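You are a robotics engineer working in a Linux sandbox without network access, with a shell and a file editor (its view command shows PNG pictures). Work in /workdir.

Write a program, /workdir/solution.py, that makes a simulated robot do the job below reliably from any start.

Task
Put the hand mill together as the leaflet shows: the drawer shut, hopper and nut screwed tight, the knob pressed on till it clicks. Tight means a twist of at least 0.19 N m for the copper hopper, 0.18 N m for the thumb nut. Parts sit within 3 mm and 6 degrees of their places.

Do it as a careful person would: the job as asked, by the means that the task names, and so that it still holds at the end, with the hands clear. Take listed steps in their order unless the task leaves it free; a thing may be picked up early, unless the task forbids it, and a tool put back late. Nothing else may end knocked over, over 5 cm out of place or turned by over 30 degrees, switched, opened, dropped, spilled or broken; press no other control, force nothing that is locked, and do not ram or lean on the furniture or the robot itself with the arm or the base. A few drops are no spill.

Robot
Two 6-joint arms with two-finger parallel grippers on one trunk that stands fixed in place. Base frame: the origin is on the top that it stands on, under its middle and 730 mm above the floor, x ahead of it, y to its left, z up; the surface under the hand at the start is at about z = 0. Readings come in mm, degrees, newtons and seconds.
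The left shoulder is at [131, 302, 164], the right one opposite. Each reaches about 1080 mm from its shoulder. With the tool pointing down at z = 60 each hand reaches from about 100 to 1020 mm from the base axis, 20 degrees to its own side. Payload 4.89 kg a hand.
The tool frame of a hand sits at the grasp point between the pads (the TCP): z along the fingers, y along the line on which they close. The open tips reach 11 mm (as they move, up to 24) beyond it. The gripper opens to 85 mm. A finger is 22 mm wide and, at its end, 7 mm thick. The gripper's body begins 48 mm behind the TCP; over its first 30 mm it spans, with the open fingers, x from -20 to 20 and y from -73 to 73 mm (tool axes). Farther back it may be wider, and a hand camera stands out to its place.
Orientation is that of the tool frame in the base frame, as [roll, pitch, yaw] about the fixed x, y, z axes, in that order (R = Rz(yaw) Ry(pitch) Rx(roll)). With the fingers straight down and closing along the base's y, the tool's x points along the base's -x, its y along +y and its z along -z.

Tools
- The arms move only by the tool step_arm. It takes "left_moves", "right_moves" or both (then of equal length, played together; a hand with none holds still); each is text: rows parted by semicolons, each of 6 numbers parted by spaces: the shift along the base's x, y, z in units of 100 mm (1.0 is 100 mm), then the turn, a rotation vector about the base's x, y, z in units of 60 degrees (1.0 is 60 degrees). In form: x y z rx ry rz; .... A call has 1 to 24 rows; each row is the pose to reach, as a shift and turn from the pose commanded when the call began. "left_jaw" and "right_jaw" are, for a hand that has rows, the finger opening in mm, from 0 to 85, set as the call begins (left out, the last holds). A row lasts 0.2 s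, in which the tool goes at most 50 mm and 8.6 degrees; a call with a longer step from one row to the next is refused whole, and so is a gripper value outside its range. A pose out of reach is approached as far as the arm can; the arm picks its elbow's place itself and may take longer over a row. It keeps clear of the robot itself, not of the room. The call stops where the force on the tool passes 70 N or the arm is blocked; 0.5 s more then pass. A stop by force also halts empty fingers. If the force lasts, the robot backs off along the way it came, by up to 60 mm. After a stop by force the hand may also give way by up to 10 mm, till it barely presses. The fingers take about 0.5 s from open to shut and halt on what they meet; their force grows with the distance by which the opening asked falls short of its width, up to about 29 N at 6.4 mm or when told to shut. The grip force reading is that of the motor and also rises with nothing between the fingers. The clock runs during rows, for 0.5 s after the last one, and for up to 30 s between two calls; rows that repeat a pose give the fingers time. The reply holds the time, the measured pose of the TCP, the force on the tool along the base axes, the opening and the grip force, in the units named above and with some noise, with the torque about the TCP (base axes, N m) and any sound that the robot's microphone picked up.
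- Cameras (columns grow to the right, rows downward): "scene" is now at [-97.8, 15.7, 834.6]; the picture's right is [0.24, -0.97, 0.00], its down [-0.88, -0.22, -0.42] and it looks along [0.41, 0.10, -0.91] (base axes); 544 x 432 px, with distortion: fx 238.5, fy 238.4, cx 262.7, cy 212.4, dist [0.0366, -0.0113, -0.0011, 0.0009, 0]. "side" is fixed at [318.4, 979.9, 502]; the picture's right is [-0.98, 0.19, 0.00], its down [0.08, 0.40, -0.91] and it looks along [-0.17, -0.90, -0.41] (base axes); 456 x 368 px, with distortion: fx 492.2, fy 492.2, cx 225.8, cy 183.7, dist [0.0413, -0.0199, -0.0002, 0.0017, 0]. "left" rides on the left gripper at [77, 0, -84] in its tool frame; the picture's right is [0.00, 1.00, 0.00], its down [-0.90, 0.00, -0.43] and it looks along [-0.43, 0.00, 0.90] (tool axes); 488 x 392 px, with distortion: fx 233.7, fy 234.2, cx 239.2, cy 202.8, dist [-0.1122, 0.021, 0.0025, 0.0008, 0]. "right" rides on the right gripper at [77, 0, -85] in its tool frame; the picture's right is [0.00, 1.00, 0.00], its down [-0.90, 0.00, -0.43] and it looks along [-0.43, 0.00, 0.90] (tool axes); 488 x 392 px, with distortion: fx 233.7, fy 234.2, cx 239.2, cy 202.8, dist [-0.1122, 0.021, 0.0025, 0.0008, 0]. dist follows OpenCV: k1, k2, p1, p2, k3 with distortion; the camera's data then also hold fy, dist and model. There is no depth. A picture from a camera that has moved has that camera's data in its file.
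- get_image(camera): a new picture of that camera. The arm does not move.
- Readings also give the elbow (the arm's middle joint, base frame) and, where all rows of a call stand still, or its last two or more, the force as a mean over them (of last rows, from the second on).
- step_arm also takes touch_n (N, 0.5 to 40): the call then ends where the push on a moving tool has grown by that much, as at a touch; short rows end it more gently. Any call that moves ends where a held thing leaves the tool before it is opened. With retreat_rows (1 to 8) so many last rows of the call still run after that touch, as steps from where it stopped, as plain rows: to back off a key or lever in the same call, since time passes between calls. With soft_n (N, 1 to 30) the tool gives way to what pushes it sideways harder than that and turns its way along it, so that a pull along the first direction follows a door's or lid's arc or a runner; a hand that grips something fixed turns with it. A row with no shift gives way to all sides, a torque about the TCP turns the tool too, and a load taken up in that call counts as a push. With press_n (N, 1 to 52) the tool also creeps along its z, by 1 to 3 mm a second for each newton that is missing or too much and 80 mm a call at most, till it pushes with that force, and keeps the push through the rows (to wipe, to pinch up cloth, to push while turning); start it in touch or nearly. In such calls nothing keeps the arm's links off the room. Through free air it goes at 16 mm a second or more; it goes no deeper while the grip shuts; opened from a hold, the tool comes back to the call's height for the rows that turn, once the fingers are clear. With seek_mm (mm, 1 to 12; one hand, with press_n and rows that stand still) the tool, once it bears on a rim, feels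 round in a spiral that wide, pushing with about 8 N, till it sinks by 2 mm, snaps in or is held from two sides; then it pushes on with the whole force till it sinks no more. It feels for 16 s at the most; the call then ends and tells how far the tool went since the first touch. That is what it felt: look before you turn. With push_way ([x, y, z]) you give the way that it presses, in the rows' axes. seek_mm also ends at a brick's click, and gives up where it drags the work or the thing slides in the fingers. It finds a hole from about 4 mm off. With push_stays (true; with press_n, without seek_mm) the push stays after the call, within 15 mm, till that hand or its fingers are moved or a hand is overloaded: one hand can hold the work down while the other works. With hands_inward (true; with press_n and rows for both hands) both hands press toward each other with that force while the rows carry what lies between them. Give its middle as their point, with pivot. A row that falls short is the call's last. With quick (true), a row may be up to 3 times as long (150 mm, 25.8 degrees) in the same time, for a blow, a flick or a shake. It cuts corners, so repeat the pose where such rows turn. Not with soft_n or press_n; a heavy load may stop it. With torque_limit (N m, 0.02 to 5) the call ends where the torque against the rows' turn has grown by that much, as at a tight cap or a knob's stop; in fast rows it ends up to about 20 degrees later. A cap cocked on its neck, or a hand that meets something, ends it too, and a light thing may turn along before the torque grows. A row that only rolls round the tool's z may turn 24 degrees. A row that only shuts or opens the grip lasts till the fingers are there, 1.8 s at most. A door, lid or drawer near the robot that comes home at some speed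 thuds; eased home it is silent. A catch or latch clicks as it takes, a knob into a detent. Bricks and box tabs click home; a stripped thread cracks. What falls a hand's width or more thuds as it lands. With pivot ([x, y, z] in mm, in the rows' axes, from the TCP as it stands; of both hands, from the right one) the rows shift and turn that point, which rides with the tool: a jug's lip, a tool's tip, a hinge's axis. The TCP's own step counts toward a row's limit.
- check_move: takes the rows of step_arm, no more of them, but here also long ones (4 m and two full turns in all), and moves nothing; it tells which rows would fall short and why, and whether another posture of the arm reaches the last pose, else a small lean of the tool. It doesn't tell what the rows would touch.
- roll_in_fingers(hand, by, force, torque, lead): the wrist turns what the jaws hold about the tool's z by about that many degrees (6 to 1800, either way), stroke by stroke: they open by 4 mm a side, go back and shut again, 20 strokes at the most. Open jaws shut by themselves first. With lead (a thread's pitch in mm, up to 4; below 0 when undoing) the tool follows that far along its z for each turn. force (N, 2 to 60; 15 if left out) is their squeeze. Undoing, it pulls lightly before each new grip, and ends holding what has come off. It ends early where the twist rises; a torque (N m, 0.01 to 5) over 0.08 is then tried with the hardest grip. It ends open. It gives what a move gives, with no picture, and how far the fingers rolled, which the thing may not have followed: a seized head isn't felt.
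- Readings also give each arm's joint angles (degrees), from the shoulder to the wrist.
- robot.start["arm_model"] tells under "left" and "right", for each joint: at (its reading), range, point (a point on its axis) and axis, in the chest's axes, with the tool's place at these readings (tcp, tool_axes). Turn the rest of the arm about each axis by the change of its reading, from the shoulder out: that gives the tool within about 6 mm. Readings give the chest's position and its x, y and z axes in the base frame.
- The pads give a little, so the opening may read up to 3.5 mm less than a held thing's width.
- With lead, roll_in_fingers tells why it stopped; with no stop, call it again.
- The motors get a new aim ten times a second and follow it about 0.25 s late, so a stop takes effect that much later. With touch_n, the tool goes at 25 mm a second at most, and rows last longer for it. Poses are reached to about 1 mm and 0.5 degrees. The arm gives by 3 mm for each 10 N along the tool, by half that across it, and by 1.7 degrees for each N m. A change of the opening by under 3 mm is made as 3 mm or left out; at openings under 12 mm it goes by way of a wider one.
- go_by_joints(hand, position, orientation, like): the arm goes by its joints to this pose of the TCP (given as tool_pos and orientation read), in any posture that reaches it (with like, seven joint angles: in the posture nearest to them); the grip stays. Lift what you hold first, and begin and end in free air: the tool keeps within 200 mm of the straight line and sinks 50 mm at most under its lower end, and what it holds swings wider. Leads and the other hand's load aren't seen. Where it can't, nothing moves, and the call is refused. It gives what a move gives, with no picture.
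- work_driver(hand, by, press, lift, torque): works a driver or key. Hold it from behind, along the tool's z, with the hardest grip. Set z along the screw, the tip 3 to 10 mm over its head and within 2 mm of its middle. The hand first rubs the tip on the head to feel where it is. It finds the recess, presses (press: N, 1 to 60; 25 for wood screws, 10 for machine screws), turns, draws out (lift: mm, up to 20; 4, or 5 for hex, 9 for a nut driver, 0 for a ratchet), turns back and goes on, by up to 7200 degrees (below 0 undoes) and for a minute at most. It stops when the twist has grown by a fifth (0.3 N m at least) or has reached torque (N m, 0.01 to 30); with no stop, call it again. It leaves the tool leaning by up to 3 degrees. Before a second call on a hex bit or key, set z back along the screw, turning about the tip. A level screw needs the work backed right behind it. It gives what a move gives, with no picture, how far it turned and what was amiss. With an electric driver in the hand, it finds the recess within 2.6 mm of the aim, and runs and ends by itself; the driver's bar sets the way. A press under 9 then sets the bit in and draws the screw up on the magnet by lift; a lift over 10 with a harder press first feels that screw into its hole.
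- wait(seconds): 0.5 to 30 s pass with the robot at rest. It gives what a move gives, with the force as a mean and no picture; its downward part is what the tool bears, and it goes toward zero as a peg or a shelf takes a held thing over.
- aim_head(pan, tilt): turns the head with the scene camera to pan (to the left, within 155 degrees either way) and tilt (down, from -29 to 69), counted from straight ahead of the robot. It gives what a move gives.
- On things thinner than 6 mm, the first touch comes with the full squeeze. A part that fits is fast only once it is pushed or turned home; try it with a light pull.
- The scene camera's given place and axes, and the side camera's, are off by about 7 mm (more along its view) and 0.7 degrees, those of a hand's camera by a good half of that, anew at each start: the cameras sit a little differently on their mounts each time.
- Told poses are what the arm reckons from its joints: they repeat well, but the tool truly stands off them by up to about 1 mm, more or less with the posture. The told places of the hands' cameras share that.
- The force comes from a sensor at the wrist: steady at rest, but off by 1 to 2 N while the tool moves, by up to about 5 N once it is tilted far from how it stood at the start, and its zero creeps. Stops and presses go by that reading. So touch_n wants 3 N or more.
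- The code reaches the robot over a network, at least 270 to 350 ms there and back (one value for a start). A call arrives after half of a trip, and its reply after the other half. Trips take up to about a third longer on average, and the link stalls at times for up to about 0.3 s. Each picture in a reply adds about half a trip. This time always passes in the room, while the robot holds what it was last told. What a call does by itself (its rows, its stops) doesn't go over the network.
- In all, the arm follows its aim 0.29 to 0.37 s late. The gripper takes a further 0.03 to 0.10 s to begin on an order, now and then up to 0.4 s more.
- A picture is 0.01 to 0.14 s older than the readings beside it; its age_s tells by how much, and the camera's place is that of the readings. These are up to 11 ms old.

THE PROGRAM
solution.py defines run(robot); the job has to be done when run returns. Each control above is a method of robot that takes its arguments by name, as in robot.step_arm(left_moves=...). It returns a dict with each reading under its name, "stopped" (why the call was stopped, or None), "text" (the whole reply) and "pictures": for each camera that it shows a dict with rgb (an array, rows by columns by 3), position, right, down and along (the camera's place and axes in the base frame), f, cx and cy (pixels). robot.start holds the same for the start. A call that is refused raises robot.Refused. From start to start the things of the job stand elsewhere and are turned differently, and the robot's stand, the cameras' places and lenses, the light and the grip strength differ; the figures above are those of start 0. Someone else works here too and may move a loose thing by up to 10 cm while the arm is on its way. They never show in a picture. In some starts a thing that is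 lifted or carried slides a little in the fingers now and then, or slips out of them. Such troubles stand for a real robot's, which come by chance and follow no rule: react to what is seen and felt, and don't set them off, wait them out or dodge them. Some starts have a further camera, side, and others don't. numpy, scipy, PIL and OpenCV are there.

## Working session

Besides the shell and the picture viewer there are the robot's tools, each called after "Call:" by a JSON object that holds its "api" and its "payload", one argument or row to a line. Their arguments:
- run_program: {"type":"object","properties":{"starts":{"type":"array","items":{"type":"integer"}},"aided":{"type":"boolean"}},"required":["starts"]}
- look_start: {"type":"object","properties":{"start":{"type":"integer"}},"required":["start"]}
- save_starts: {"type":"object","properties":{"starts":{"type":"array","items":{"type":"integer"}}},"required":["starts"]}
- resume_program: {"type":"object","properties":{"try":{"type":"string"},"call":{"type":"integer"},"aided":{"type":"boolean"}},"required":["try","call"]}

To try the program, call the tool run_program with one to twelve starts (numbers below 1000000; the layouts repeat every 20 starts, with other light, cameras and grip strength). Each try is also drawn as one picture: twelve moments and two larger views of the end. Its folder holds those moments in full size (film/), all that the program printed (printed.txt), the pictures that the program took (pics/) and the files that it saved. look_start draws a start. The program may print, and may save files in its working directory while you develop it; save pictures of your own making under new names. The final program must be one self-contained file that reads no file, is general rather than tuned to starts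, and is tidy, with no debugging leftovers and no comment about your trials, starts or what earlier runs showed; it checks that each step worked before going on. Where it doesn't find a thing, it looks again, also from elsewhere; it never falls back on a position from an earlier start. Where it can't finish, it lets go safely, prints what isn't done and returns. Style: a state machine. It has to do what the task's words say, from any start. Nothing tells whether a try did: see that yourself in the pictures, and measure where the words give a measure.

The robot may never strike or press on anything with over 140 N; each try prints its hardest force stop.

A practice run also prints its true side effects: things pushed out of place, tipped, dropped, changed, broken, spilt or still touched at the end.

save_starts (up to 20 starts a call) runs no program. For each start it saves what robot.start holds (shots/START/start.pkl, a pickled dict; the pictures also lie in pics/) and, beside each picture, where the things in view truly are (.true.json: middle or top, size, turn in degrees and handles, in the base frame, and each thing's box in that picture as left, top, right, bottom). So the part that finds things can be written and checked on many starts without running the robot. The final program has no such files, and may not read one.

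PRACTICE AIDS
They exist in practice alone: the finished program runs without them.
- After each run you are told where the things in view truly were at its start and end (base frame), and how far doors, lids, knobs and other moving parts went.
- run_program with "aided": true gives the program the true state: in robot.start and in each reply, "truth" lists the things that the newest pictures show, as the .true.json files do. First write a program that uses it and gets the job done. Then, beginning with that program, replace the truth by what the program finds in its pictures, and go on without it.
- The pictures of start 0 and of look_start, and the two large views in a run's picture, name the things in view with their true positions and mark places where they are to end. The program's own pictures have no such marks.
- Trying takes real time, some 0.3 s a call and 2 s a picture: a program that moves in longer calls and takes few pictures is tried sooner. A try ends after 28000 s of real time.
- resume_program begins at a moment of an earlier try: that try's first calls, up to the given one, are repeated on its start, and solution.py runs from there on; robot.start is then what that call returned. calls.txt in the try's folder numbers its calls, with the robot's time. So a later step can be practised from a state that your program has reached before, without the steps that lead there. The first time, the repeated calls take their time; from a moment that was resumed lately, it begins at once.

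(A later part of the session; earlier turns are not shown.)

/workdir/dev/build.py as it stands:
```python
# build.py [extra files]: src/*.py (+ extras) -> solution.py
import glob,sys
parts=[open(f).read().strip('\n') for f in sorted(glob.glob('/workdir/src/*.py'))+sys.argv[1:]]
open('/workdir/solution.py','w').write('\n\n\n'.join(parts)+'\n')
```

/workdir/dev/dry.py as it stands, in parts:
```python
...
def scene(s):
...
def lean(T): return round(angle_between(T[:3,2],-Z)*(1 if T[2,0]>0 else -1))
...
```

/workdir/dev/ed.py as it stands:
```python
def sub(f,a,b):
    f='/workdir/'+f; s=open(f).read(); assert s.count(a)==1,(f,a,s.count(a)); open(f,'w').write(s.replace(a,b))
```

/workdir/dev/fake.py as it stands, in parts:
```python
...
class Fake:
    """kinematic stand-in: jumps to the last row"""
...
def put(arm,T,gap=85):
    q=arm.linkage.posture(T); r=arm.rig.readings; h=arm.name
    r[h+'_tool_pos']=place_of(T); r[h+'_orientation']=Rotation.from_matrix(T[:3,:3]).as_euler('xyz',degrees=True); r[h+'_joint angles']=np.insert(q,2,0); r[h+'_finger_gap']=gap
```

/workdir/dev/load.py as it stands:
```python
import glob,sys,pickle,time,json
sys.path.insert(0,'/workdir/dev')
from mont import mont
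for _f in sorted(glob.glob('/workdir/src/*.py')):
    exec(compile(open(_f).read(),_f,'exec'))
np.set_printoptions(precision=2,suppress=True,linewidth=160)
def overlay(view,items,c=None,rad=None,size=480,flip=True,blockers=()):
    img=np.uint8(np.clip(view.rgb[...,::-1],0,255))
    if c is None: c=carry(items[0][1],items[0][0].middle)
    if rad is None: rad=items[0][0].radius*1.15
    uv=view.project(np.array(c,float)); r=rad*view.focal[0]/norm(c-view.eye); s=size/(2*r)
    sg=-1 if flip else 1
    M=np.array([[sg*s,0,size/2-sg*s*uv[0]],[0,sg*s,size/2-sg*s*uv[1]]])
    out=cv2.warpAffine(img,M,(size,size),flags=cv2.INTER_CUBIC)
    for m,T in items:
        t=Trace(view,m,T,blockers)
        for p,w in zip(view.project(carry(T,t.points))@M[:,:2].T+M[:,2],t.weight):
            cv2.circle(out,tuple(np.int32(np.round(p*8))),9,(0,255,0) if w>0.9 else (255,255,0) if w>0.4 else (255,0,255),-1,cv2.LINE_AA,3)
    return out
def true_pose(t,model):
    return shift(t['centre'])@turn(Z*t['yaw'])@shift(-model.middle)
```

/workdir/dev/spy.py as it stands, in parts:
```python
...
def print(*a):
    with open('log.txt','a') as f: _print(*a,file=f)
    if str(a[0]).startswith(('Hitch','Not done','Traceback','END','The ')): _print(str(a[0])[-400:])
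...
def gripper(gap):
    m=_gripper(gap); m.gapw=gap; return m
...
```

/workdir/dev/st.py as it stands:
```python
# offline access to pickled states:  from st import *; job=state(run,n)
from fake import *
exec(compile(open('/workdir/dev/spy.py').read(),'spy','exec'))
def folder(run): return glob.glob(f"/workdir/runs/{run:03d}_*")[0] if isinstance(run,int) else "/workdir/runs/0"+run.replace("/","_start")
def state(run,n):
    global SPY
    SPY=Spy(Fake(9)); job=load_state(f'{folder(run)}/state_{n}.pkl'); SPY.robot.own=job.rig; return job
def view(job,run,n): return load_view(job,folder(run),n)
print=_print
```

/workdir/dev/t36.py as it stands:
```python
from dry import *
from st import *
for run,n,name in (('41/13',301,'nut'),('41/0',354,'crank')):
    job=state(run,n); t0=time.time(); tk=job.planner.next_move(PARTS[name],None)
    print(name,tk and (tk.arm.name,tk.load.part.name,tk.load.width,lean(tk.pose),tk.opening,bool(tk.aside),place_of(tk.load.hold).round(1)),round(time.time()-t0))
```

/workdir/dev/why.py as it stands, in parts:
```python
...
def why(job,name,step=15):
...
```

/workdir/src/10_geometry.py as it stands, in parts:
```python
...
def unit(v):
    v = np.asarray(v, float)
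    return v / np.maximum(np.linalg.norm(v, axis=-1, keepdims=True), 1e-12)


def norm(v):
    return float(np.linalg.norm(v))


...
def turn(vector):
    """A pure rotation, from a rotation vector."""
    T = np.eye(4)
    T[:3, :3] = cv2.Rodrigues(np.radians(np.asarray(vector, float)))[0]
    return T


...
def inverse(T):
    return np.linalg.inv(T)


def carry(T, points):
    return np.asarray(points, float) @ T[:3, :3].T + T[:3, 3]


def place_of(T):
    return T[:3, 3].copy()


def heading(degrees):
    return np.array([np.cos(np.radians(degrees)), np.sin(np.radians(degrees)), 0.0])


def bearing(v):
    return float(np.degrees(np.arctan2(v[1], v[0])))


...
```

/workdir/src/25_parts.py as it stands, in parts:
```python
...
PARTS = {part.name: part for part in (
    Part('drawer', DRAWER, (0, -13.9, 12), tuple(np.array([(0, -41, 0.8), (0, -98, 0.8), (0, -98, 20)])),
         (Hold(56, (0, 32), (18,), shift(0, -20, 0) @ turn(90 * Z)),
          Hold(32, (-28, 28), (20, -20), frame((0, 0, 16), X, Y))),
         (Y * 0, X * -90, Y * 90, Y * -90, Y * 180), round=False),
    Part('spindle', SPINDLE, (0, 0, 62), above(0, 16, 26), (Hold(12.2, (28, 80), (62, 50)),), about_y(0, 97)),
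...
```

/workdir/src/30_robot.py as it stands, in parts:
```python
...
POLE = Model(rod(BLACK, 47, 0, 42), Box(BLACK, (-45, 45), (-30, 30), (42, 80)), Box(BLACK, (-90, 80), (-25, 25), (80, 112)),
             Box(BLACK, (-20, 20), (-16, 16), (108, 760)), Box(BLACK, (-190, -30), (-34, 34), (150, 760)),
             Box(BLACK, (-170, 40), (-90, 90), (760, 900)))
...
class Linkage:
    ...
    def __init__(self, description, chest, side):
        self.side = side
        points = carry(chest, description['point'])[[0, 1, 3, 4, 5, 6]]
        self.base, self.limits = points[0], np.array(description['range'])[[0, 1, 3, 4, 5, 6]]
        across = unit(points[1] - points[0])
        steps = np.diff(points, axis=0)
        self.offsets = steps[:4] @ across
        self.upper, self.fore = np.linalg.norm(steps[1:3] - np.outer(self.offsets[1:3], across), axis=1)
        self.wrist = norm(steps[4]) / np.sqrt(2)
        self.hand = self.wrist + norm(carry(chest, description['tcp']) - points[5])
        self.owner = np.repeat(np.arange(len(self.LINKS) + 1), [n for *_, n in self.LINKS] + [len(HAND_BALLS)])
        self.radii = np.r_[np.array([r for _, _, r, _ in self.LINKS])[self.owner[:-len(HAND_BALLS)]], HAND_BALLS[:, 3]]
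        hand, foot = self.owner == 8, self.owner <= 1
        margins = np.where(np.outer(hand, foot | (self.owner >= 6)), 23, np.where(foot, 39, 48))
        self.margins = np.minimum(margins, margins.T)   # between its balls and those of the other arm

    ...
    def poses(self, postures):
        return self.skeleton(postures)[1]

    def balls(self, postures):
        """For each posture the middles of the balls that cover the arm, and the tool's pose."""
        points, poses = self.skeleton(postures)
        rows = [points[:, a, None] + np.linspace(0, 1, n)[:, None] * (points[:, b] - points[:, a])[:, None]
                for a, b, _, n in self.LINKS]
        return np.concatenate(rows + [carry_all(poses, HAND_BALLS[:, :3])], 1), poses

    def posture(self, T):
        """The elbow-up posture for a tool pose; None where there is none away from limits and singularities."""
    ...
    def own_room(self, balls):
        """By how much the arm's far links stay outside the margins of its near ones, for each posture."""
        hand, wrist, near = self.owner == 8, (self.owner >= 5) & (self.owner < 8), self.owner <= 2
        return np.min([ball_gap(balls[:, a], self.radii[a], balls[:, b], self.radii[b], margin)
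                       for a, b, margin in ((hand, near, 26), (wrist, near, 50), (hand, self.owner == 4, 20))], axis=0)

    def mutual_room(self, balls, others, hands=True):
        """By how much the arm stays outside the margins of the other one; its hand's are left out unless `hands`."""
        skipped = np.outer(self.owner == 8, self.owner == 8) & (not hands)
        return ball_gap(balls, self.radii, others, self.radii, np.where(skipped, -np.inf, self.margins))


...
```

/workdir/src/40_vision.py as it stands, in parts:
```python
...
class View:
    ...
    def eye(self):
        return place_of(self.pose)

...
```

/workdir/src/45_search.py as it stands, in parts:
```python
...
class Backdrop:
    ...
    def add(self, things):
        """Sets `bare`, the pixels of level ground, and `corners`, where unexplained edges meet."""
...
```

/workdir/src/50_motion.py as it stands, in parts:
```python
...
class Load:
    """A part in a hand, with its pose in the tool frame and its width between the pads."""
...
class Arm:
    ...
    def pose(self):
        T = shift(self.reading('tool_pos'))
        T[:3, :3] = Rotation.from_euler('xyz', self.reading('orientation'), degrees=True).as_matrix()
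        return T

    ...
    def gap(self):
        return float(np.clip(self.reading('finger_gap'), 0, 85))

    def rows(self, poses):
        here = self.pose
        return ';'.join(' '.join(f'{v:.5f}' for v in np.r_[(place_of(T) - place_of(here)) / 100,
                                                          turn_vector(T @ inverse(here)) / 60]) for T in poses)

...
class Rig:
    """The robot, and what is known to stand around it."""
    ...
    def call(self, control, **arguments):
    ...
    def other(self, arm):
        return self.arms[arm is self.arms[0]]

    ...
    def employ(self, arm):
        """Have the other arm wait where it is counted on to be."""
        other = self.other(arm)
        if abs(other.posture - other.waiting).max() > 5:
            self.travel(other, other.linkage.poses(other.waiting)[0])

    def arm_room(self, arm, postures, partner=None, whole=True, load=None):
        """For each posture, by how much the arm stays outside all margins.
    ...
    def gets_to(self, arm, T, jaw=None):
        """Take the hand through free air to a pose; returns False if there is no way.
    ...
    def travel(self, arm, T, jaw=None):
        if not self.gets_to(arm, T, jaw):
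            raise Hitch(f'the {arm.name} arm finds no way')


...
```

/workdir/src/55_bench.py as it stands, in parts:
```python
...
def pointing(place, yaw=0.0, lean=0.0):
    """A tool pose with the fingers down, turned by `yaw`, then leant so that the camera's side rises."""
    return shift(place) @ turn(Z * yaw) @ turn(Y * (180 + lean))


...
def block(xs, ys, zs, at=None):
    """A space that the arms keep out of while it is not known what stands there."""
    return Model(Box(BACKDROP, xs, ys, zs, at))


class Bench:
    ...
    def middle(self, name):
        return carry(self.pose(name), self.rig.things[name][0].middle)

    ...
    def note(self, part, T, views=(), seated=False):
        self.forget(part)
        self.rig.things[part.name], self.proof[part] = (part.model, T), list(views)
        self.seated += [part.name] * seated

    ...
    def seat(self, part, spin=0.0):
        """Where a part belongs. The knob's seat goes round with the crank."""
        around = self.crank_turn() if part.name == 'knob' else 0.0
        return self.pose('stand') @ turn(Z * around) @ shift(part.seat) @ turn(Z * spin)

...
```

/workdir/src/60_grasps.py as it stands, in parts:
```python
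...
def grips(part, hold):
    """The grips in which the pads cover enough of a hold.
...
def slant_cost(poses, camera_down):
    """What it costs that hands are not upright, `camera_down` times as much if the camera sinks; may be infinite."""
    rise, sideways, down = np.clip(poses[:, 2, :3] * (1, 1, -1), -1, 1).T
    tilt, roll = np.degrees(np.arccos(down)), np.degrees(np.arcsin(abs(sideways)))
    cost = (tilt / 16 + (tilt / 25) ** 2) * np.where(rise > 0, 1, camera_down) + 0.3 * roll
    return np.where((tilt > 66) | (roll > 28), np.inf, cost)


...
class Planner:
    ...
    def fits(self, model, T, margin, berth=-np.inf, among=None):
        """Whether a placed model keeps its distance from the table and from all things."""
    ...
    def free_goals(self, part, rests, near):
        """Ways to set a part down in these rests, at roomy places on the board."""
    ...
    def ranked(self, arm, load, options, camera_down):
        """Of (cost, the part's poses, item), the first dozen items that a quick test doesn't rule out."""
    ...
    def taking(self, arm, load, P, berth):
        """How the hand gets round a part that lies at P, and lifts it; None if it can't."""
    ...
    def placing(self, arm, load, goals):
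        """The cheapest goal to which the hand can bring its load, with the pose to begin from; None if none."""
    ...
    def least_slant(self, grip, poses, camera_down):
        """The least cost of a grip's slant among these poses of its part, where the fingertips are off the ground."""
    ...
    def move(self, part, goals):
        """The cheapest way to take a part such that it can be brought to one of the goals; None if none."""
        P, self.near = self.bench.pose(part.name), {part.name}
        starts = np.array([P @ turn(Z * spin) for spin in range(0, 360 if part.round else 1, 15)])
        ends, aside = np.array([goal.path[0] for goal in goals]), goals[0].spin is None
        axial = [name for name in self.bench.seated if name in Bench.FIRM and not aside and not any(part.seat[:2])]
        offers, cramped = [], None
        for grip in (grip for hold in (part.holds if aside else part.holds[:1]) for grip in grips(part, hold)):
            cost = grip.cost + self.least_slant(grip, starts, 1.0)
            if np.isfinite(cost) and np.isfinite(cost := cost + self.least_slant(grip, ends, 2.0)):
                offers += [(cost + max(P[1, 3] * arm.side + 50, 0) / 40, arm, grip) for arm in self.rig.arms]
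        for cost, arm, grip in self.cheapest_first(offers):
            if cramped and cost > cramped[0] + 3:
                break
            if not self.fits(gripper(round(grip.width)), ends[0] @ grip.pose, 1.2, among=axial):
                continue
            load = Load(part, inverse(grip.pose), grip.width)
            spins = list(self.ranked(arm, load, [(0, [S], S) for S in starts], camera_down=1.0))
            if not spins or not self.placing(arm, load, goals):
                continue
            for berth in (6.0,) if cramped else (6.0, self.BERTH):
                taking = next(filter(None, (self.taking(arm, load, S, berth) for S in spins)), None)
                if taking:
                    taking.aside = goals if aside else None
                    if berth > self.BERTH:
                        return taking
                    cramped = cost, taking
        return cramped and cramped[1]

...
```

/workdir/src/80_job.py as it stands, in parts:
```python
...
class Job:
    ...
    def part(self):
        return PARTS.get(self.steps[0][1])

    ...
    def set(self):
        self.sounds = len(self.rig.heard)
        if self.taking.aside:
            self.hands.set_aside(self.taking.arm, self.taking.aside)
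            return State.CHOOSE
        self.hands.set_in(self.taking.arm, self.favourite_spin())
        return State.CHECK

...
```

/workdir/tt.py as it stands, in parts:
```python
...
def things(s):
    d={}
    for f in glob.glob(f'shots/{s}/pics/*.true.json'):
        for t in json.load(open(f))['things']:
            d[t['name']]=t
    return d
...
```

```bash
cd /workdir/dev; export OMP_NUM_THREADS=1 OPENBLAS_NUM_THREADS=1; cat > t37.py <<'E'
from why import *
job=scene('start14'); job.bench.note(PARTS['drawer'],job.bench.seat(PARTS['drawer']),seated=True); pl=job.planner; part=PARTS['spindle']; P=job.bench.pose('spindle'); pl.near={'spindle'}
goals=pl.free_goals(part,(part.rests[1],-part.rests[1]),job.bench.middle('spindle'))
starts=np.array([P @ turn(Z * spin) for spin in range(0, 360, 15)]); ends=np.array([g.path[0] for g in goals])
for g in grips(part,part.holds[0]):
    for S in starts:
        if np.isfinite(slant_cost((S@g.pose)[None],1)[0]):
            for arm in job.rig.arms:
                load=Load(part,inverse(g.pose),g.width)
                if pl.fits(gripper(20),S@g.pose,1.2,2.5) and (t:=pl.taking(arm,load,S,2.5)):
                    print(arm.name,lean(t.pose),t.opening,round(g.cost,1),pl.least_slant(g,starts,1),pl.least_slant(g,ends,2),len(list(pl.ranked(arm,load,[(0,[S],S) for S in starts],1))),pl.placing(arm,load,goals) is not None)
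E
python3 t37.py > o1 & python3 - <<'E'
from why import *
why(state('41/13',301),'nut')
E
wait; head -20 o1
```

```text
nut [ 155.95 -372.1    -0.  ] tilt 0
  left {'table': 638, 'noik': 289, 'mutual': 104, 'hand:board': 127, 'hand:brush': 17, 'own': 1} [(-13, 138, -13, -40), (-14, 133, -14, -30), (-16, 130, -16, -30), (-32, 123, -32, -20)]
  right {'noik': 896, 'table': 246, 'hand:board': 20, 'own': 5, 'hand:brush': 9} [(-16, -16, 356, -40), (-18, -18, 411, 30), (-24, -24, 332, -30), (-33, -33, 304, -30)]
left 43 34.2 5.8 6.0460637342110815 5.6458999999999975 3 True
right 43 34.2 5.8 6.0460637342110815 5.6458999999999975 3 True
left 53 20.2 8.2 8.206396536707324 7.806899999999995 2 True
right 53 20.2 8.2 8.206396536707324 7.806899999999995 2 True
left 43 34.2 9.6 6.0460637342110815 5.6458999999999975 3 True
right 43 34.2 9.6 6.0460637342110815 5.6458999999999975 3 True
left 43 34.2 10.2 6.0460637342110815 5.6458999999999975 3 True
right 43 34.2 10.2 6.0460637342110815 5.6458999999999975 3 True
```

```bash
cd /workdir/dev; export OMP_NUM_THREADS=1 OPENBLAS_NUM_THREADS=1; python3 - <<'E'
from ed import sub
sub('src/60_grasps.py','if not self.fits(gripper(round(grip.width)), ends[0]','if axial and not self.fits(gripper(round(grip.width)), ends[0]')
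E
cat > t35.py <<'E'
from fake import *
import re,collections
D=pickle.load(open('/workdir/runs/042_start9/cm.pkl','rb')); rig=Rig(Fake(9))
L=rig.arms[0].linkage; print(L.offsets, L.base, L.upper,L.fore,L.wrist,L.hand)
for name,jaw,qs,t,qo in D:
    arm=rig.arms[name=='right']; L=arm.linkage; O=rig.other(arm).linkage; ob=O.balls(qo)[0][0]; B=L.balls(qs)[0]
    m=re.search(r'row (\d+): the arm would meet the other',t)
    if not m: continue
    k=int(m[1])-1
    G=np.linalg.norm(B[k][:,None]-ob,axis=-1)-L.radii[:,None]-L.radii
    i,j=np.unravel_index(G.argmin(),G.shape)
    if G.min()>24:
        u=unit(B[k][i]-ob[j])*(1,arm.side,1)
        print(k,jaw,'own',L.owner[i],i-np.flatnonzero(L.owner==L.owner[i])[0],'other',L.owner[j],j-np.flatnonzero(L.owner==L.owner[j])[0],round(G.min()),u.round(1),'| to upper',round(G[:,L.owner==3].min()),'wrist-any',round(G[(L.owner>=5)&(L.owner<8)].min()))
print(ob[L.owner<=3].round())
E
python3 t35.py
```

```text
[ 137.97 -130.98    0.11  127.05] [ 60.  419.9 164. ] 425.0096884512641 391.9577891327157 99.94933716638641 242.04937235287048
15 85 own 6 2 other 1 2 31 [ 0.8 -0.4  0.4] | to upper 275 wrist-any 31
15 85 own 6 2 other 3 0 30 [ 0.9 -0.4  0.2] | to upper 30 wrist-any 30
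16 85 own 8 2 other 2 7 26 [ 0.9 -0.5  0. ] | to upper 45 wrist-any 80
11 85 own 8 2 other 2 5 38 [-0.3 -0.9 -0.3] | to upper 48 wrist-any 48
15 85 own 6 2 other 1 2 29 [-0.  -1.   0.2] | to upper 293 wrist-any 29
15 85 own 6 2 other 1 2 32 [ 0.7 -0.7  0.1] | to upper 278 wrist-any 32
15 85 own 6 2 other 5 3 34 [-0.6 -0.3 -0.7] | to upper 168 wrist-any 34
16 85 own 8 6 other 2 2 24 [ 0.5 -0.8 -0.1] | to upper 155 wrist-any 71
16 40 own 8 9 other 2 6 29 [ 0.3 -1.   0. ] | to upper 45 wrist-any 87
15 40 own 8 2 other 2 7 29 [ 0.9 -0.4  0.1] | to upper 43 wrist-any 102
16 40 own 6 2 other 2 1 27 [ 0.8 -0.5  0.3] | to upper 275 wrist-any 27
17 40 own 8 6 other 2 6 31 [ 0.9 -0.4  0.2] | to upper 48 wrist-any 63
17 85 own 6 2 other 2 1 25 [ 0.8 -0.5  0.3] | to upper 251 wrist-any 25
15 85 own 8 2 other 3 0 41 [ 0.6 -0.8 -0.2] | to upper 41 wrist-any 107
14 85 own 6 1 other 1 2 35 [ 0.9 -0.3 -0.2] | to upper 254 wrist-any 35
16 85 own 6 2 other 1 2 32 [ 0.2 -0.9  0.3] | to upper 305 wrist-any 32
4 85 own 8 6 other 1 2 74 [ 0.8 -0.4 -0.4] | to upper 326 wrist-any 121
14 40 own 8 5 other 3 0 37 [ 0.4 -0.9  0.1] | to upper 37 wrist-any 67
17 40 own 8 2 other 2 7 29 [ 0.9 -0.5  0. ] | to upper 46 wrist-any 78
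18 40 own 8 6 other 2 6 24 [ 0.6 -0.8  0.1] | to upper 52 wrist-any 65
11 40 own 6 2 other 3 0 46 [ 0.7 -0.7 -0. ] | to upper 46 wrist-any 46
16 40 own 8 4 other 2 6 25 [ 0.9 -0.5  0. ] | to upper 37 wrist-any 37
16 40 own 8 13 other 2 7 37 [ 0.4 -0.9  0.1] | to upper 40 wrist-any 82
15 40 own 8 2 other 3 0 30 [ 0.8 -0.5  0.1] | to upper 30 wrist-any 101
18 40 own 6 2 other 2 2 26 [ 0.4 -0.9 -0.1] | to upper 265 wrist-any 26
12 40 own 8 13 other 2 3 49 [ 0.4 -0.9  0. ] | to upper 64 wrist-any 54
15 40 own 6 2 other 1 2 37 [ 0.9 -0.5  0.1] | to upper 269 wrist-any 37
16 40 own 8 2 other 3 0 28 [ 0.8 -0.6 -0. ] | to upper 28 wrist-any 101
12 40 own 8 2 other 2 7 41 [ 0.4 -0.9  0.2] | to upper 42 wrist-any 101
14 40 own 8 2 other 2 6 28 [ 0.2 -1.   0.1] | to upper 33 wrist-any 33
15 40 own 6 2 other 3 0 25 [ 0.4 -0.6  0.7] | to upper 25 wrist-any 25
18 40 own 7 1 other 1 2 26 [ 0.3 -0.9  0.3] | to upper 268 wrist-any 26
[[ 60. 420.  20.]
 [ 60. 420. 104.]
 [ 60. 420. 164.]
 [ 72. 352. 164.]
 [ 85. 284. 164.]
 [ 85. 284. 164.]
 [ 68. 281. 214.]
 [ 51. 278. 265.]
 [ 34. 275. 315.]
 [ 17. 272. 365.]
 [  0. 269. 415.]
 [-17. 266. 466.]
 [-34. 262. 516.]
 [-51. 259. 566.]
 [-51. 259. 566.]
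 [-62. 324. 566.]
 [-74. 388. 566.]]
```

```bash
cd /workdir/dev; export OMP_NUM_THREADS=1 OPENBLAS_NUM_THREADS=1; python3 - <<'E'
from ed import sub
sub('src/30_robot.py','hand, foot = self.owner == 8, self.owner <= 1','hand, foot = self.owner == 8, np.arange(len(self.owner)) < 8')
sub('src/30_robot.py','''(self.owner >= 6)), 23,''','''(self.owner >= 6)), 24,''')
E
python3 t36.py > o1 & python3 dry.py start14 start27 > o2; wait; cat o1 o2
```

```text
nut None 2
crank ('left', 'crank', 5.2, 0, 27.2, True, array([ 0. , 78. , 34.9])) 4
{'drawer': [648, 992], 'spindle': [632], 'ring': [751], 'hopper': [759], 'lid': [395], 'collar': [400], 'crank': [696, 602, 36, 1392], 'nut': [400], 'knob': [400], 'brush': [808]} t11
start14 dra l 0>0|[r]|spi(aside) r 43>43|spi l -37>60|rin l 20>20|hop l 0>0|[r]|lid r 0>0|col r -17>30|dir 60|cra(aside) r 0>0|cra l 10>10|nut r -13>40|[l]|[r]|kno r 0>0|[r]|bru r 20>20
start27 kno(aside) l 0>0|dra l 0>0|[l]|spi l 30>30|rin l 20>20|hop l 0>0|[l]|lid r 0>0|col r 53>10|dir 60|cra r 0>0|nut r 30>30|[l]|[l]|kno r 0>0|[r]|bru r 30>30
```

```bash
cd /workdir/dev; export OMP_NUM_THREADS=1 OPENBLAS_NUM_THREADS=1; cat > t38.py <<'E'
from why import *
job=state('41/13',301); rig,b,pl=job.rig,job.bench,job.planner; part=PARTS['nut']; P=b.pose('nut'); pl.near={'nut'}
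arm=rig.arms[0]; L=arm.linkage; O=rig.other(arm); ob=O.linkage.balls(O.waiting)[0][0]; out=[]
print({n:place_of(T).round() for n,(m,T) in rig.things.items()})
for g in grips(part,part.holds[0]):
    for spin in range(0,360,15):
        T=P@turn(Z*spin)@g.pose
        if not np.isfinite(slant_cost(T[None],1)[0]): continue
        q=L.posture(T)
        if q is None: continue
        H=gripper(34)
        if carry(T,H.hull)[:,2].min()<1.2: continue
        bad=[n for n in rig.things if not pl.fits(H,T,1.2,2.5,among=[n])]
        B=L.balls(q)[0][0]; G=np.linalg.norm(B[:,None]-ob,axis=-1)-L.radii[:,None]-L.radii-L.margins
        i,j=np.unravel_index(G.argmin(),G.shape)
        out.append((round(G.min()),lean(T),round(bearing(-T[:3,2])),bad,int(L.owner[i]),int(i-np.flatnonzero(L.owner==L.owner[i])[0]),int(j)))
seen=set()
for o in sorted(out,key=lambda o:-o[0]):
    if o[1:3] not in seen and len(seen)<22: seen.add(o[1:3]); print(o)
E
python3 t38.py
```

```text
{'pole': array([0., 0., 0.]), 'board': array([299., -50.,  -0.]), 'stand': array([315., -50.,  12.]), 'leaflet -1': array([ 483., -310.,   -0.]), 'leaflet 1': array([479., 169.,  -0.]), 'brush': array([ 240., -318.,   12.]), 'knob': array([ 422., -352.,   12.]), 'nut': array([ 156., -372.,   -0.]), 'drawer': array([300., -50.,  24.]), 'spindle': array([315., -50.,  74.]), 'ring': array([315., -50.,  80.]), 'hopper': array([315., -50.,  81.]), 'lid': array([315., -50., 134.]), 'collar': array([315., -50., 154.]), 'crank': array([315., -50., 161.])}
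(-1, 60, 28, ['brush'], 8, 18, 0)
(-3, 50, 28, ['brush'], 8, 18, 0)
(-4, 60, 13, ['board', 'brush'], 8, 11, 0)
(-5, -40, 28, ['brush'], 8, 11, 0)
(-5, 60, 43, ['brush'], 8, 18, 0)
(-6, 50, 13, ['brush'], 8, 11, 0)
(-7, 50, 43, ['brush'], 8, 18, 0)
(-8, -40, 13, ['brush'], 8, 18, 0)
(-8, -30, 13, ['board'], 8, 4, 3)
(-9, -40, 43, ['brush'], 8, 11, 0)
(-9, 60, -2, ['board', 'brush'], 8, 9, 0)
(-10, -30, -2, ['board'], 8, 16, 0)
(-10, -30, 28, ['brush'], 8, 4, 3)
(-12, 50, -2, ['board', 'brush'], 8, 9, 0)
(-12, 60, 58, ['brush'], 8, 16, 0)
(-13, -30, 43, ['brush'], 8, 4, 3)
(-14, -40, -2, [], 8, 16, 0)
(-14, 50, 58, ['brush'], 8, 16, 0)
(-17, -40, 58, ['brush'], 8, 9, 0)
(-19, 40, -2, [], 8, 2, 3)
(-20, 40, 13, ['brush'], 8, 2, 3)
(-20, 40, 28, ['brush'], 8, 2, 3)
```

```bash
cd /workdir; cat > dev/x2.py <<'E'
import pickle
def run(robot):
    rig=Rig(robot); rng=np.random.default_rng(1); out=[]
    for a in rig.arms: rig.travel(a,a.home)
    base=np.array([60,-420,8.0])
    for arm in rig.arms:
      for jaw in (85,36):
        rig.employ(arm); rig.travel(arm,pointing((330,-250,220)),jaw); L=arm.linkage; O=rig.other(arm)
        for bear in (-40,-10,25,60):
          for yaw,lean in ((0,0),(0,20),(0,40),(0,60),(180,0),(180,-15),(180,-30),(180,-45),(90,0),(-90,0)):
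            P=[pointing(base+heading(bear)*r,bear+180+yaw,lean) for r in np.linspace(200,74,19)]
            Q=[L.posture(p) for p in P]; n=next((k for k,q in enumerate(Q) if q is None),19)
            if n<2: continue
            first=np.linspace(arm.posture,Q[0],6)[1:-1]; PP=list(L.poses(first))+P
            try: t=rig.call('check_move',**{arm.name+'_moves':arm.rows(PP)})['text']
            except Hitch as h: t=str(h)
            out.append((arm.name,jaw,bear,yaw,lean,Q,t,O.posture))
    pickle.dump(out,open('cm.pkl','wb'))
E
python3 dev/build.py dev/x2.py
```

```text
(no output)
```

Call:
{"api": "run_program", "payload": {
  "starts": [9],
  "aided": true
}}

```text
start 9: the program ran to its end; ended at 42 s after 73 calls; force stops 0; side effects: none; picture: runs/043_start9/film.png
truly, at the start (base frame, mm): hand mill stand middle [300.0, 50.0, 50.0], turned -90.0 degrees; spice drawer middle [252.0, 200.0, 30.0], turned -90.0 degrees; cone spindle middle [238.0, 336.0, 67.0], turned -23.0 degrees; grinding ring middle [385.0, 334.0, 24.0], turned 123.0 degrees; hopper lid middle [359.0, -137.0, 21.0], turned -24.0 degrees; setting collar middle [187.0, -239.0, 17.0], turned -16.0 degrees; mill crank middle [295.0, -123.0, 23.0], turned -90.0 degrees; mill brush middle [240.0, -218.0, 51.0], turned -90.0 degrees; copper hopper middle [380.0, 200.0, 42.0], turned -90.0 degrees; thumb nut middle [272.0, -259.0, 21.0], turned 142.0 degrees; crank knob middle [173.0, -61.0, 28.0], turned -4.0 degrees; lunch jar leaflet middle [577.0, 270.0, 133.0], turned -90.0 degrees; hand mill leaflet middle [557.0, -235.0, 133.0], turned -92.0 degrees; blue board middle [300.0, 50.0, 6.0], turned -90.0 degrees
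truly, at the end (base frame, mm): hand mill stand middle [300.0, 50.0, 50.0], turned -90.0 degrees; spice drawer middle [252.0, 200.0, 30.0], turned -90.0 degrees; cone spindle middle [238.0, 336.0, 67.0], turned -23.0 degrees; grinding ring middle [385.0, 334.0, 24.0], turned 123.0 degrees; hopper lid middle [359.0, -137.0, 21.0], turned -24.0 degrees; setting collar middle [187.0, -239.0, 17.0], turned -16.0 degrees; mill crank middle [295.0, -123.0, 23.0], turned -90.0 degrees; mill brush middle [240.0, -218.0, 51.0], turned -90.0 degrees; copper hopper middle [380.0, 200.0, 42.0], turned -90.0 degrees; thumb nut middle [272.0, -259.0, 21.0], turned 142.0 degrees; crank knob middle [173.0, -61.0, 28.0], turned -4.0 degrees; hand mill leaflet middle [557.0, -235.0, 133.0], turned -92.0 degrees; blue board middle [300.0, 50.0, 6.0], turned -90.0 degrees; lunch jar leaflet middle [577.0, 270.0, 133.0], turned -90.0 degrees
```

```bash
cd /workdir/dev; export OMP_NUM_THREADS=1 OPENBLAS_NUM_THREADS=1; cat > t39.py <<'E'
from fake import *
import re,collections
D=pickle.load(open('/workdir/runs/043_start9/cm.pkl','rb')); rig=Rig(Fake(9)); R=np.linspace(200,74,19)
for name,jaw,bear,yaw,lean,Q,t,qo in D:
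    arm=rig.arms[name=='right']; L=arm.linkage; O=rig.other(arm).linkage; ob=O.balls(qo)[0]
    m=re.search(r'\(row (\d+): ([^;]*)',t)
    k=int(m[1])-5 if m else 19
    mine=next((i for i,q in enumerate(Q) if q is None or min(L.own_room(L.balls(q)[0])[0],L.mutual_room(L.balls(q)[0],ob,False)[0])<0),19)
    f=lambda k: round(R[k-1]) if k>0 else '-'
    if jaw==36 or bear==25: print(name[0],jaw,bear,yaw,lean,'robot',f(k),'mine',f(mine),'ik' if mine<19 and Q[mine] is None else '',m[2][-22:] if m else '')
E
python3 t39.py
```

```text
l 85 25 0 0 robot 172 mine 193  uld meet the other arm
l 85 25 0 20 robot - mine -  uld meet the other arm
l 85 25 0 40 robot - mine -  uld meet the other arm
l 85 25 0 60 robot - mine -  uld meet the other arm
l 85 25 180 0 robot 172 mine -  uld meet the other arm
l 85 25 180 -15 robot - mine -  uld meet the other arm
l 85 25 180 -30 robot - mine -  uld meet the other arm
l 85 25 180 -45 robot - mine -  uld meet the other arm
l 85 25 90 0 robot 172 mine 193  uld meet the other arm
l 36 -40 0 40 robot - mine -  uld meet the other arm
l 36 -40 0 60 robot - mine -  uld meet the other arm
l 36 -40 180 -30 robot - mine -   meet the robot's body
l 36 -40 180 -45 robot - mine -  uld meet the other arm
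l 36 -10 0 0 robot - mine 179  (1 is at the shoulder)
l 36 -10 0 20 robot - mine -   meet the robot's body
l 36 -10 0 40 robot - mine -  uld meet the other arm
l 36 -10 0 60 robot - mine -  uld meet the other arm
l 36 -10 180 0 robot 200 mine -   meet the robot's body
l 36 -10 180 -15 robot - mine -  uld meet the other arm
l 36 -10 180 -30 robot - mine -  uld meet the other arm
l 36 -10 180 -45 robot - mine -  uld meet the other arm
l 36 -10 90 0 robot 200 mine 172   meet the robot's body
l 36 -10 -90 0 robot 200 mine 172   meet the robot's body
l 36 25 0 0 robot 172 mine 193  uld meet the other arm
l 36 25 0 20 robot - mine -  uld meet the other arm
l 36 25 0 40 robot - mine -  uld meet the other arm
l 36 25 0 60 robot - mine -  uld meet the other arm
l 36 25 180 0 robot 179 mine -  uld meet the other arm
l 36 25 180 -15 robot - mine -  uld meet the other arm
l 36 25 180 -30 robot - mine -  uld meet the other arm
l 36 25 180 -45 robot - mine -  uld meet the other arm
l 36 25 90 0 robot 172 mine 193  uld meet the other arm
l 36 60 0 0 robot - mine -  uld meet the other arm
l 36 60 0 20 robot - mine -  uld meet the other arm
l 36 60 0 40 robot - mine -  uld meet the other arm
l 36 60 0 60 robot - mine -  uld meet the other arm
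l 36 60 180 0 robot - mine -  uld meet the other arm
l 36 60 180 -15 robot - mine -  uld meet the other arm
l 36 60 180 -30 robot - mine -  uld meet the other arm
l 36 60 180 -45 robot - mine -  uld meet the other arm
l 36 60 90 0 robot - mine -  uld meet the other arm
l 36 60 -90 0 robot - mine -  uld meet the other arm
```

```bash
cd /workdir; cat > dev/x2.py <<'E'
import re
def run(robot):
    rig=Rig(robot)
    for a in rig.arms: rig.travel(a,a.home)
    rig.things['b']=block((170,430),(-270,360),(0,110)),np.eye(4); rig.things['l']=block((480,900),(-900,900),(0,300)),np.eye(4); rig.bounds[0,1]=-590
    base=np.array([60,-420,14.0]); arm=rig.arms[0]; L=arm.linkage; O=rig.other(arm); ob=O.linkage.balls(O.posture)[0]
    for bear,yaw,lean in ((28,0,60),(13,0,45),(0,0,50),(28,180,-40),(10,180,-35),(25,0,15)):
      for jaw in (85,36):
        ok=False
        for r0 in (135,150,170,190):
            T=pointing(base+heading(bear)*r0+Z*30,bear+180+yaw,lean); q=L.posture(T)
            if q is not None and rig.arm_room(arm,q)[0]>-3: ok=rig.gets_to(arm,T,jaw); break
        if not ok: print(bear,yaw,lean,'no'); continue
        R=np.linspace(r0,75,24); P=[pointing(base+heading(bear)*r,bear+180+yaw,lean) for r in R]
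        t=rig.call('check_move',left_moves=arm.rows(P))['text']
        m=re.search(r'\(row (\d+): ([^;]*)',t); k=int(m[1])-1 if m else 24
        mine=next((i for i,p in enumerate(P) if L.posture(p) is None or L.mutual_room(L.balls(L.posture(p))[0],ob,False)[0]<0),24)
        print(bear,yaw,lean,jaw,'robot',round(R[k-1]) if k else '-','mine',round(R[mine-1]) if mine else '-',m[2][-20:] if m else '')
E
python3 dev/build.py dev/x2.py
```

```text
(no output)
```

Call:
{"api": "run_program", "payload": {
  "starts": [9],
  "aided": true
}}

```text
start 9: the program ran to its end; ended at 4 s after 2 calls; force stops 0; side effects: none; picture: runs/044_start9/film.png
truly, at the start (base frame, mm): hand mill stand middle [300.0, 50.0, 50.0], turned -90.0 degrees; spice drawer middle [252.0, 200.0, 30.0], turned -90.0 degrees; cone spindle middle [238.0, 336.0, 67.0], turned -23.0 degrees; grinding ring middle [385.0, 334.0, 24.0], turned 123.0 degrees; hopper lid middle [359.0, -137.0, 21.0], turned -24.0 degrees; setting collar middle [187.0, -239.0, 17.0], turned -16.0 degrees; mill crank middle [295.0, -123.0, 23.0], turned -90.0 degrees; mill brush middle [240.0, -218.0, 51.0], turned -90.0 degrees; copper hopper middle [380.0, 200.0, 42.0], turned -90.0 degrees; thumb nut middle [272.0, -259.0, 21.0], turned 142.0 degrees; crank knob middle [173.0, -61.0, 28.0], turned -4.0 degrees; lunch jar leaflet middle [577.0, 270.0, 133.0], turned -90.0 degrees; hand mill leaflet middle [557.0, -235.0, 133.0], turned -92.0 degrees; blue board middle [300.0, 50.0, 6.0], turned -90.0 degrees
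truly, at the end (base frame, mm): hand mill stand middle [300.0, 50.0, 50.0], turned -90.0 degrees; spice drawer middle [252.0, 200.0, 30.0], turned -90.0 degrees; cone spindle middle [238.0, 336.0, 67.0], turned -23.0 degrees; grinding ring middle [385.0, 334.0, 24.0], turned 123.0 degrees; hopper lid middle [359.0, -137.0, 21.0], turned -24.0 degrees; setting collar middle [187.0, -239.0, 17.0], turned -16.0 degrees; mill crank middle [295.0, -123.0, 23.0], turned -90.0 degrees; mill brush middle [240.0, -218.0, 51.0], turned -90.0 degrees; copper hopper middle [380.0, 200.0, 42.0], turned -90.0 degrees; thumb nut middle [272.0, -259.0, 21.0], turned 142.0 degrees; crank knob middle [173.0, -61.0, 28.0], turned -4.0 degrees; lunch jar leaflet middle [577.0, 270.0, 133.0], turned -90.0 degrees; hand mill leaflet middle [557.0, -235.0, 133.0], turned -92.0 degrees
28 0 60 no
28 0 60 no
13 0 45 no
13 0 45 no
0 0 50 no
0 0 50 no
28 180 -40 no
28 180 -40 no
10 180 -35 no
10 180 -35 no
25 0 15 no
25 0 15 no
```

```bash
cd /workdir/dev; export OMP_NUM_THREADS=1 OPENBLAS_NUM_THREADS=1; cat > t40.py <<'E'
from fake import *
rig=Rig(Fake(9))
for a in rig.arms: put(a,a.home)
base=np.array([60,-420,14.0]); arm=rig.arms[0]; L=arm.linkage; O=rig.other(arm); ob=O.linkage.balls(O.posture)[0][0]
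for bear,yaw,lean in ((28,0,60),(13,0,45),(0,0,50),(28,180,-40),(10,180,-35),(25,0,15)):
    for r0 in (107,135,170):
        T=pointing(base+heading(bear)*r0+Z*(30*(r0>110)),bear+180+yaw,lean); q=L.posture(T)
        if q is None: print(bear,yaw,lean,r0,'noik'); continue
        B=L.balls(q)[0][0]; G=np.linalg.norm(B[:,None]-ob,axis=-1)-L.radii[:,None]-L.radii-L.margins
        lim={}
        for i,j in zip(*np.where(G<0)): k=(int(L.owner[i]),int(L.owner[j])); lim[k]=min(lim.get(k,0),round(G[i,j]))
        print(bear,yaw,lean,r0,lim,'pole',round((POLE.gap(B)-L.radii)[L.owner>=2].min()),'all',round(rig.arm_room(arm,q)[0]))
E
python3 t40.py
```

```text
28 0 60 107 {(4, 1): -95, (4, 2): -112, (4, 0): -50, (5, 0): -55, (5, 1): -94, (5, 2): -31, (6, 0): -46, (6, 1): -48, (7, 0): -128, (7, 1): -61, (8, 0): -121, (8, 1): -47} pole -84 all -128
28 0 60 135 {(4, 2): -83, (4, 1): -69, (4, 0): -11, (5, 0): -23, (5, 1): -81, (5, 2): -47, (6, 0): -57, (6, 1): -67, (6, 2): -11, (7, 0): -137, (7, 1): -102, (8, 0): -107, (8, 1): -58, (8, 2): -1} pole -73 all -137
28 0 60 170 {(4, 1): -55, (4, 2): -61, (5, 1): -85, (5, 2): -64, (5, 0): -19, (6, 0): -80, (6, 1): -102, (6, 2): -43, (7, 0): -117, (7, 1): -117, (7, 2): -8, (8, 0): -72, (8, 1): -42, (8, 2): -2} pole -59 all -117
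13 0 45 107 {(4, 1): -81, (4, 2): -89, (4, 0): -7, (5, 0): -20, (5, 1): -99, (5, 2): -83, (6, 0): -50, (6, 1): -74, (6, 2): -36, (7, 0): -141, (7, 1): -109, (8, 0): -115, (8, 1): -57} pole -65 all -141
13 0 45 135 {(4, 2): -60, (4, 1): -53, (5, 1): -71, (5, 2): -86, (6, 1): -78, (6, 2): -59, (6, 0): -36, (7, 0): -100, (7, 1): -125, (7, 2): -3, (8, 0): -82, (8, 1): -65, (8, 2): 0} pole -58 all -125
13 0 45 170 {(4, 1): -38, (4, 2): -33, (5, 1): -75, (5, 2): -94, (6, 1): -90, (6, 2): -85, (6, 0): -42, (7, 0): -72, (7, 1): -103, (7, 2): -4, (8, 0): -49, (8, 1): -34} pole -45 all -103
0 0 50 107 {(4, 1): -112, (4, 2): -104, (4, 0): -24, (5, 0): -33, (5, 1): -108, (5, 2): -100, (6, 0): -51, (6, 1): -62, (6, 2): -19, (7, 0): -151, (7, 1): -93, (8, 0): -118, (8, 1): -52} pole -65 all -151
0 0 50 135 {(4, 2): -80, (4, 1): -88, (5, 1): -104, (5, 2): -96, (5, 0): -19, (6, 0): -45, (6, 1): -79, (6, 2): -50, (7, 0): -112, (7, 1): -128, (8, 0): -92, (8, 1): -65} pole -61 all -128
0 0 50 170 {(4, 2): -56, (4, 1): -64, (5, 1): -102, (5, 2): -94, (5, 0): -24, (6, 0): -56, (6, 1): -102, (6, 2): -69, (7, 0): -86, (7, 1): -118, (8, 0): -58, (8, 1): -37} pole -50 all -118
28 180 -40 107 {(4, 2): -65, (4, 1): -50, (5, 1): -72, (5, 2): -69, (5, 0): -6, (6, 1): -81, (6, 2): -43, (6, 0): -46, (7, 0): -128, (7, 1): -124, (8, 0): -108, (8, 1): -61} pole -63 all -128
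28 180 -40 135 {(4, 2): -35, (4, 1): -20, (5, 1): -45, (5, 2): -78, (6, 1): -72, (6, 2): -72, (6, 0): -26, (7, 0): -87, (7, 1): -111, (7, 2): -17, (8, 0): -95, (8, 1): -63, (8, 2): -20} pole -53 all -111
28 180 -40 170 {(4, 2): -12, (4, 1): -9, (5, 1): -46, (5, 2): -92, (6, 1): -74, (6, 2): -92, (6, 0): -27, (7, 0): -60, (7, 1): -87, (7, 2): -24, (8, 0): -61, (8, 1): -47, (8, 2): -14} pole -38 all -92
10 180 -35 107 {(4, 2): -59, (4, 1): -59, (5, 1): -79, (5, 2): -92, (5, 0): -4, (6, 0): -40, (6, 1): -83, (6, 2): -65, (7, 0): -116, (7, 1): -133, (8, 0): -99, (8, 1): -62} pole -58 all -133
10 180 -35 135 {(4, 2): -28, (4, 1): -26, (5, 1): -56, (5, 2): -86, (6, 1): -63, (6, 2): -83, (6, 0): -15, (7, 0): -75, (7, 1): -96, (7, 2): -4, (8, 0): -92, (8, 1): -56} pole -46 all -96
10 180 -35 170 {(4, 2): -2, (4, 1): -6, (5, 1): -57, (5, 2): -89, (6, 1): -62, (6, 2): -89, (6, 0): -11, (7, 0): -48, (7, 1): -70, (8, 0): -66, (8, 1): -23} pole -34 all -89
25 0 15 107 {(5, 1): -49, (5, 2): -93, (6, 1): -53, (6, 2): -93, (6, 0): -2, (7, 0): -68, (7, 1): -76, (7, 2): -19, (8, 0): -86, (8, 1): -51, (8, 2): -7} pole -24 all -93
25 0 15 135 {(5, 1): -21, (5, 2): -77, (6, 1): -21, (6, 2): -77, (7, 1): -58, (7, 0): -28, (7, 2): -18, (8, 0): -59, (8, 1): -41, (8, 2): -20} pole -12 all -77
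25 0 15 170 {(5, 2): -53, (5, 1): -15, (6, 1): -15, (6, 2): -53, (7, 1): -31, (7, 2): -7, (8, 1): -20, (8, 0): -25} pole -7 all -53
```

```bash
cd /workdir/dev; export OMP_NUM_THREADS=1 OPENBLAS_NUM_THREADS=1; sed -i 's/bear+180+yaw/bear+yaw/g' t40.py x2.py; python3 t40.py; cd ..; python3 dev/build.py dev/x2.py
```

```text
28 0 60 107 {(8, 0): -14} pole 58 all -22
28 0 60 135 {} pole 69 all 8
28 0 60 170 {} pole 85 all 8
13 0 45 107 {(8, 0): -12} pole 38 all -21
13 0 45 135 {} pole 49 all 9
13 0 45 170 {} pole 63 all 9
0 0 50 107 {(8, 0): -13} pole 36 all -21
0 0 50 135 {} pole 46 all 9
0 0 50 170 noik
28 180 -40 107 {(8, 1): -1, (8, 0): -11} pole 32 all -22
28 180 -40 135 {} pole 45 all 8
28 180 -40 170 {} pole 59 all 8
10 180 -35 107 {(8, 0): -10} pole 21 all -23
10 180 -35 135 {} pole 32 all 7
10 180 -35 170 {} pole 49 all 7
25 0 15 107 {(5, 1): -14, (5, 2): -16, (6, 1): -14, (6, 2): -16, (7, 1): -22, (7, 0): -2, (7, 2): -3, (8, 1): -48, (8, 0): -66} pole 0 all -66
25 0 15 135 {(8, 0): -27, (8, 1): -42} pole 14 all -42
25 0 15 170 {(8, 1): -17} pole 26 all -17
```

Call:
{"api": "run_program", "payload": {
  "starts": [9],
  "aided": true
}}

```text
start 9: the program ran to its end; ended at 26 s after 12 calls; force stops 0; side effects: none; picture: runs/045_start9/film.png
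truly, at the start (base frame, mm): hand mill stand middle [300.0, 50.0, 50.0], turned -90.0 degrees; spice drawer middle [252.0, 200.0, 30.0], turned -90.0 degrees; cone spindle middle [238.0, 336.0, 67.0], turned -23.0 degrees; grinding ring middle [385.0, 334.0, 24.0], turned 123.0 degrees; hopper lid middle [359.0, -137.0, 21.0], turned -24.0 degrees; setting collar middle [187.0, -239.0, 17.0], turned -16.0 degrees; mill crank middle [295.0, -123.0, 23.0], turned -90.0 degrees; mill brush middle [240.0, -218.0, 51.0], turned -90.0 degrees; copper hopper middle [380.0, 200.0, 42.0], turned -90.0 degrees; thumb nut middle [272.0, -259.0, 21.0], turned 142.0 degrees; crank knob middle [173.0, -61.0, 28.0], turned -4.0 degrees; lunch jar leaflet middle [577.0, 270.0, 133.0], turned -90.0 degrees; hand mill leaflet middle [557.0, -235.0, 133.0], turned -92.0 degrees; blue board middle [300.0, 50.0, 6.0], turned -90.0 degrees
truly, at the end (base frame, mm): hand mill stand middle [300.0, 50.0, 50.0], turned -90.0 degrees; spice drawer middle [252.0, 200.0, 30.0], turned -90.0 degrees; cone spindle middle [238.0, 336.0, 67.0], turned -23.0 degrees; grinding ring middle [385.0, 334.0, 24.0], turned 123.0 degrees; hopper lid middle [359.0, -137.0, 21.0], turned -24.0 degrees; setting collar middle [187.0, -239.0, 17.0], turned -16.0 degrees; mill crank middle [295.0, -123.0, 23.0], turned -90.0 degrees; mill brush middle [240.0, -218.0, 51.0], turned -90.0 degrees; copper hopper middle [380.0, 200.0, 42.0], turned -90.0 degrees; thumb nut middle [272.0, -259.0, 21.0], turned 142.0 degrees; crank knob middle [173.0, -61.0, 28.0], turned -4.0 degrees; hand mill leaflet middle [557.0, -235.0, 133.0], turned -92.0 degrees
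28 0 60 no
28 0 60 no
13 0 45 85 robot 88 mine 119 d meet the other arm
13 0 45 36 robot 96 mine 119 eet the robot's body
0 0 50 no
0 0 50 no
28 180 -40 no
28 180 -40 no
10 180 -35 85 robot 93 mine 119 eet the robot's body
10 180 -35 36 robot 98 mine 119 eet the robot's body
25 0 15 no
25 0 15 no
```

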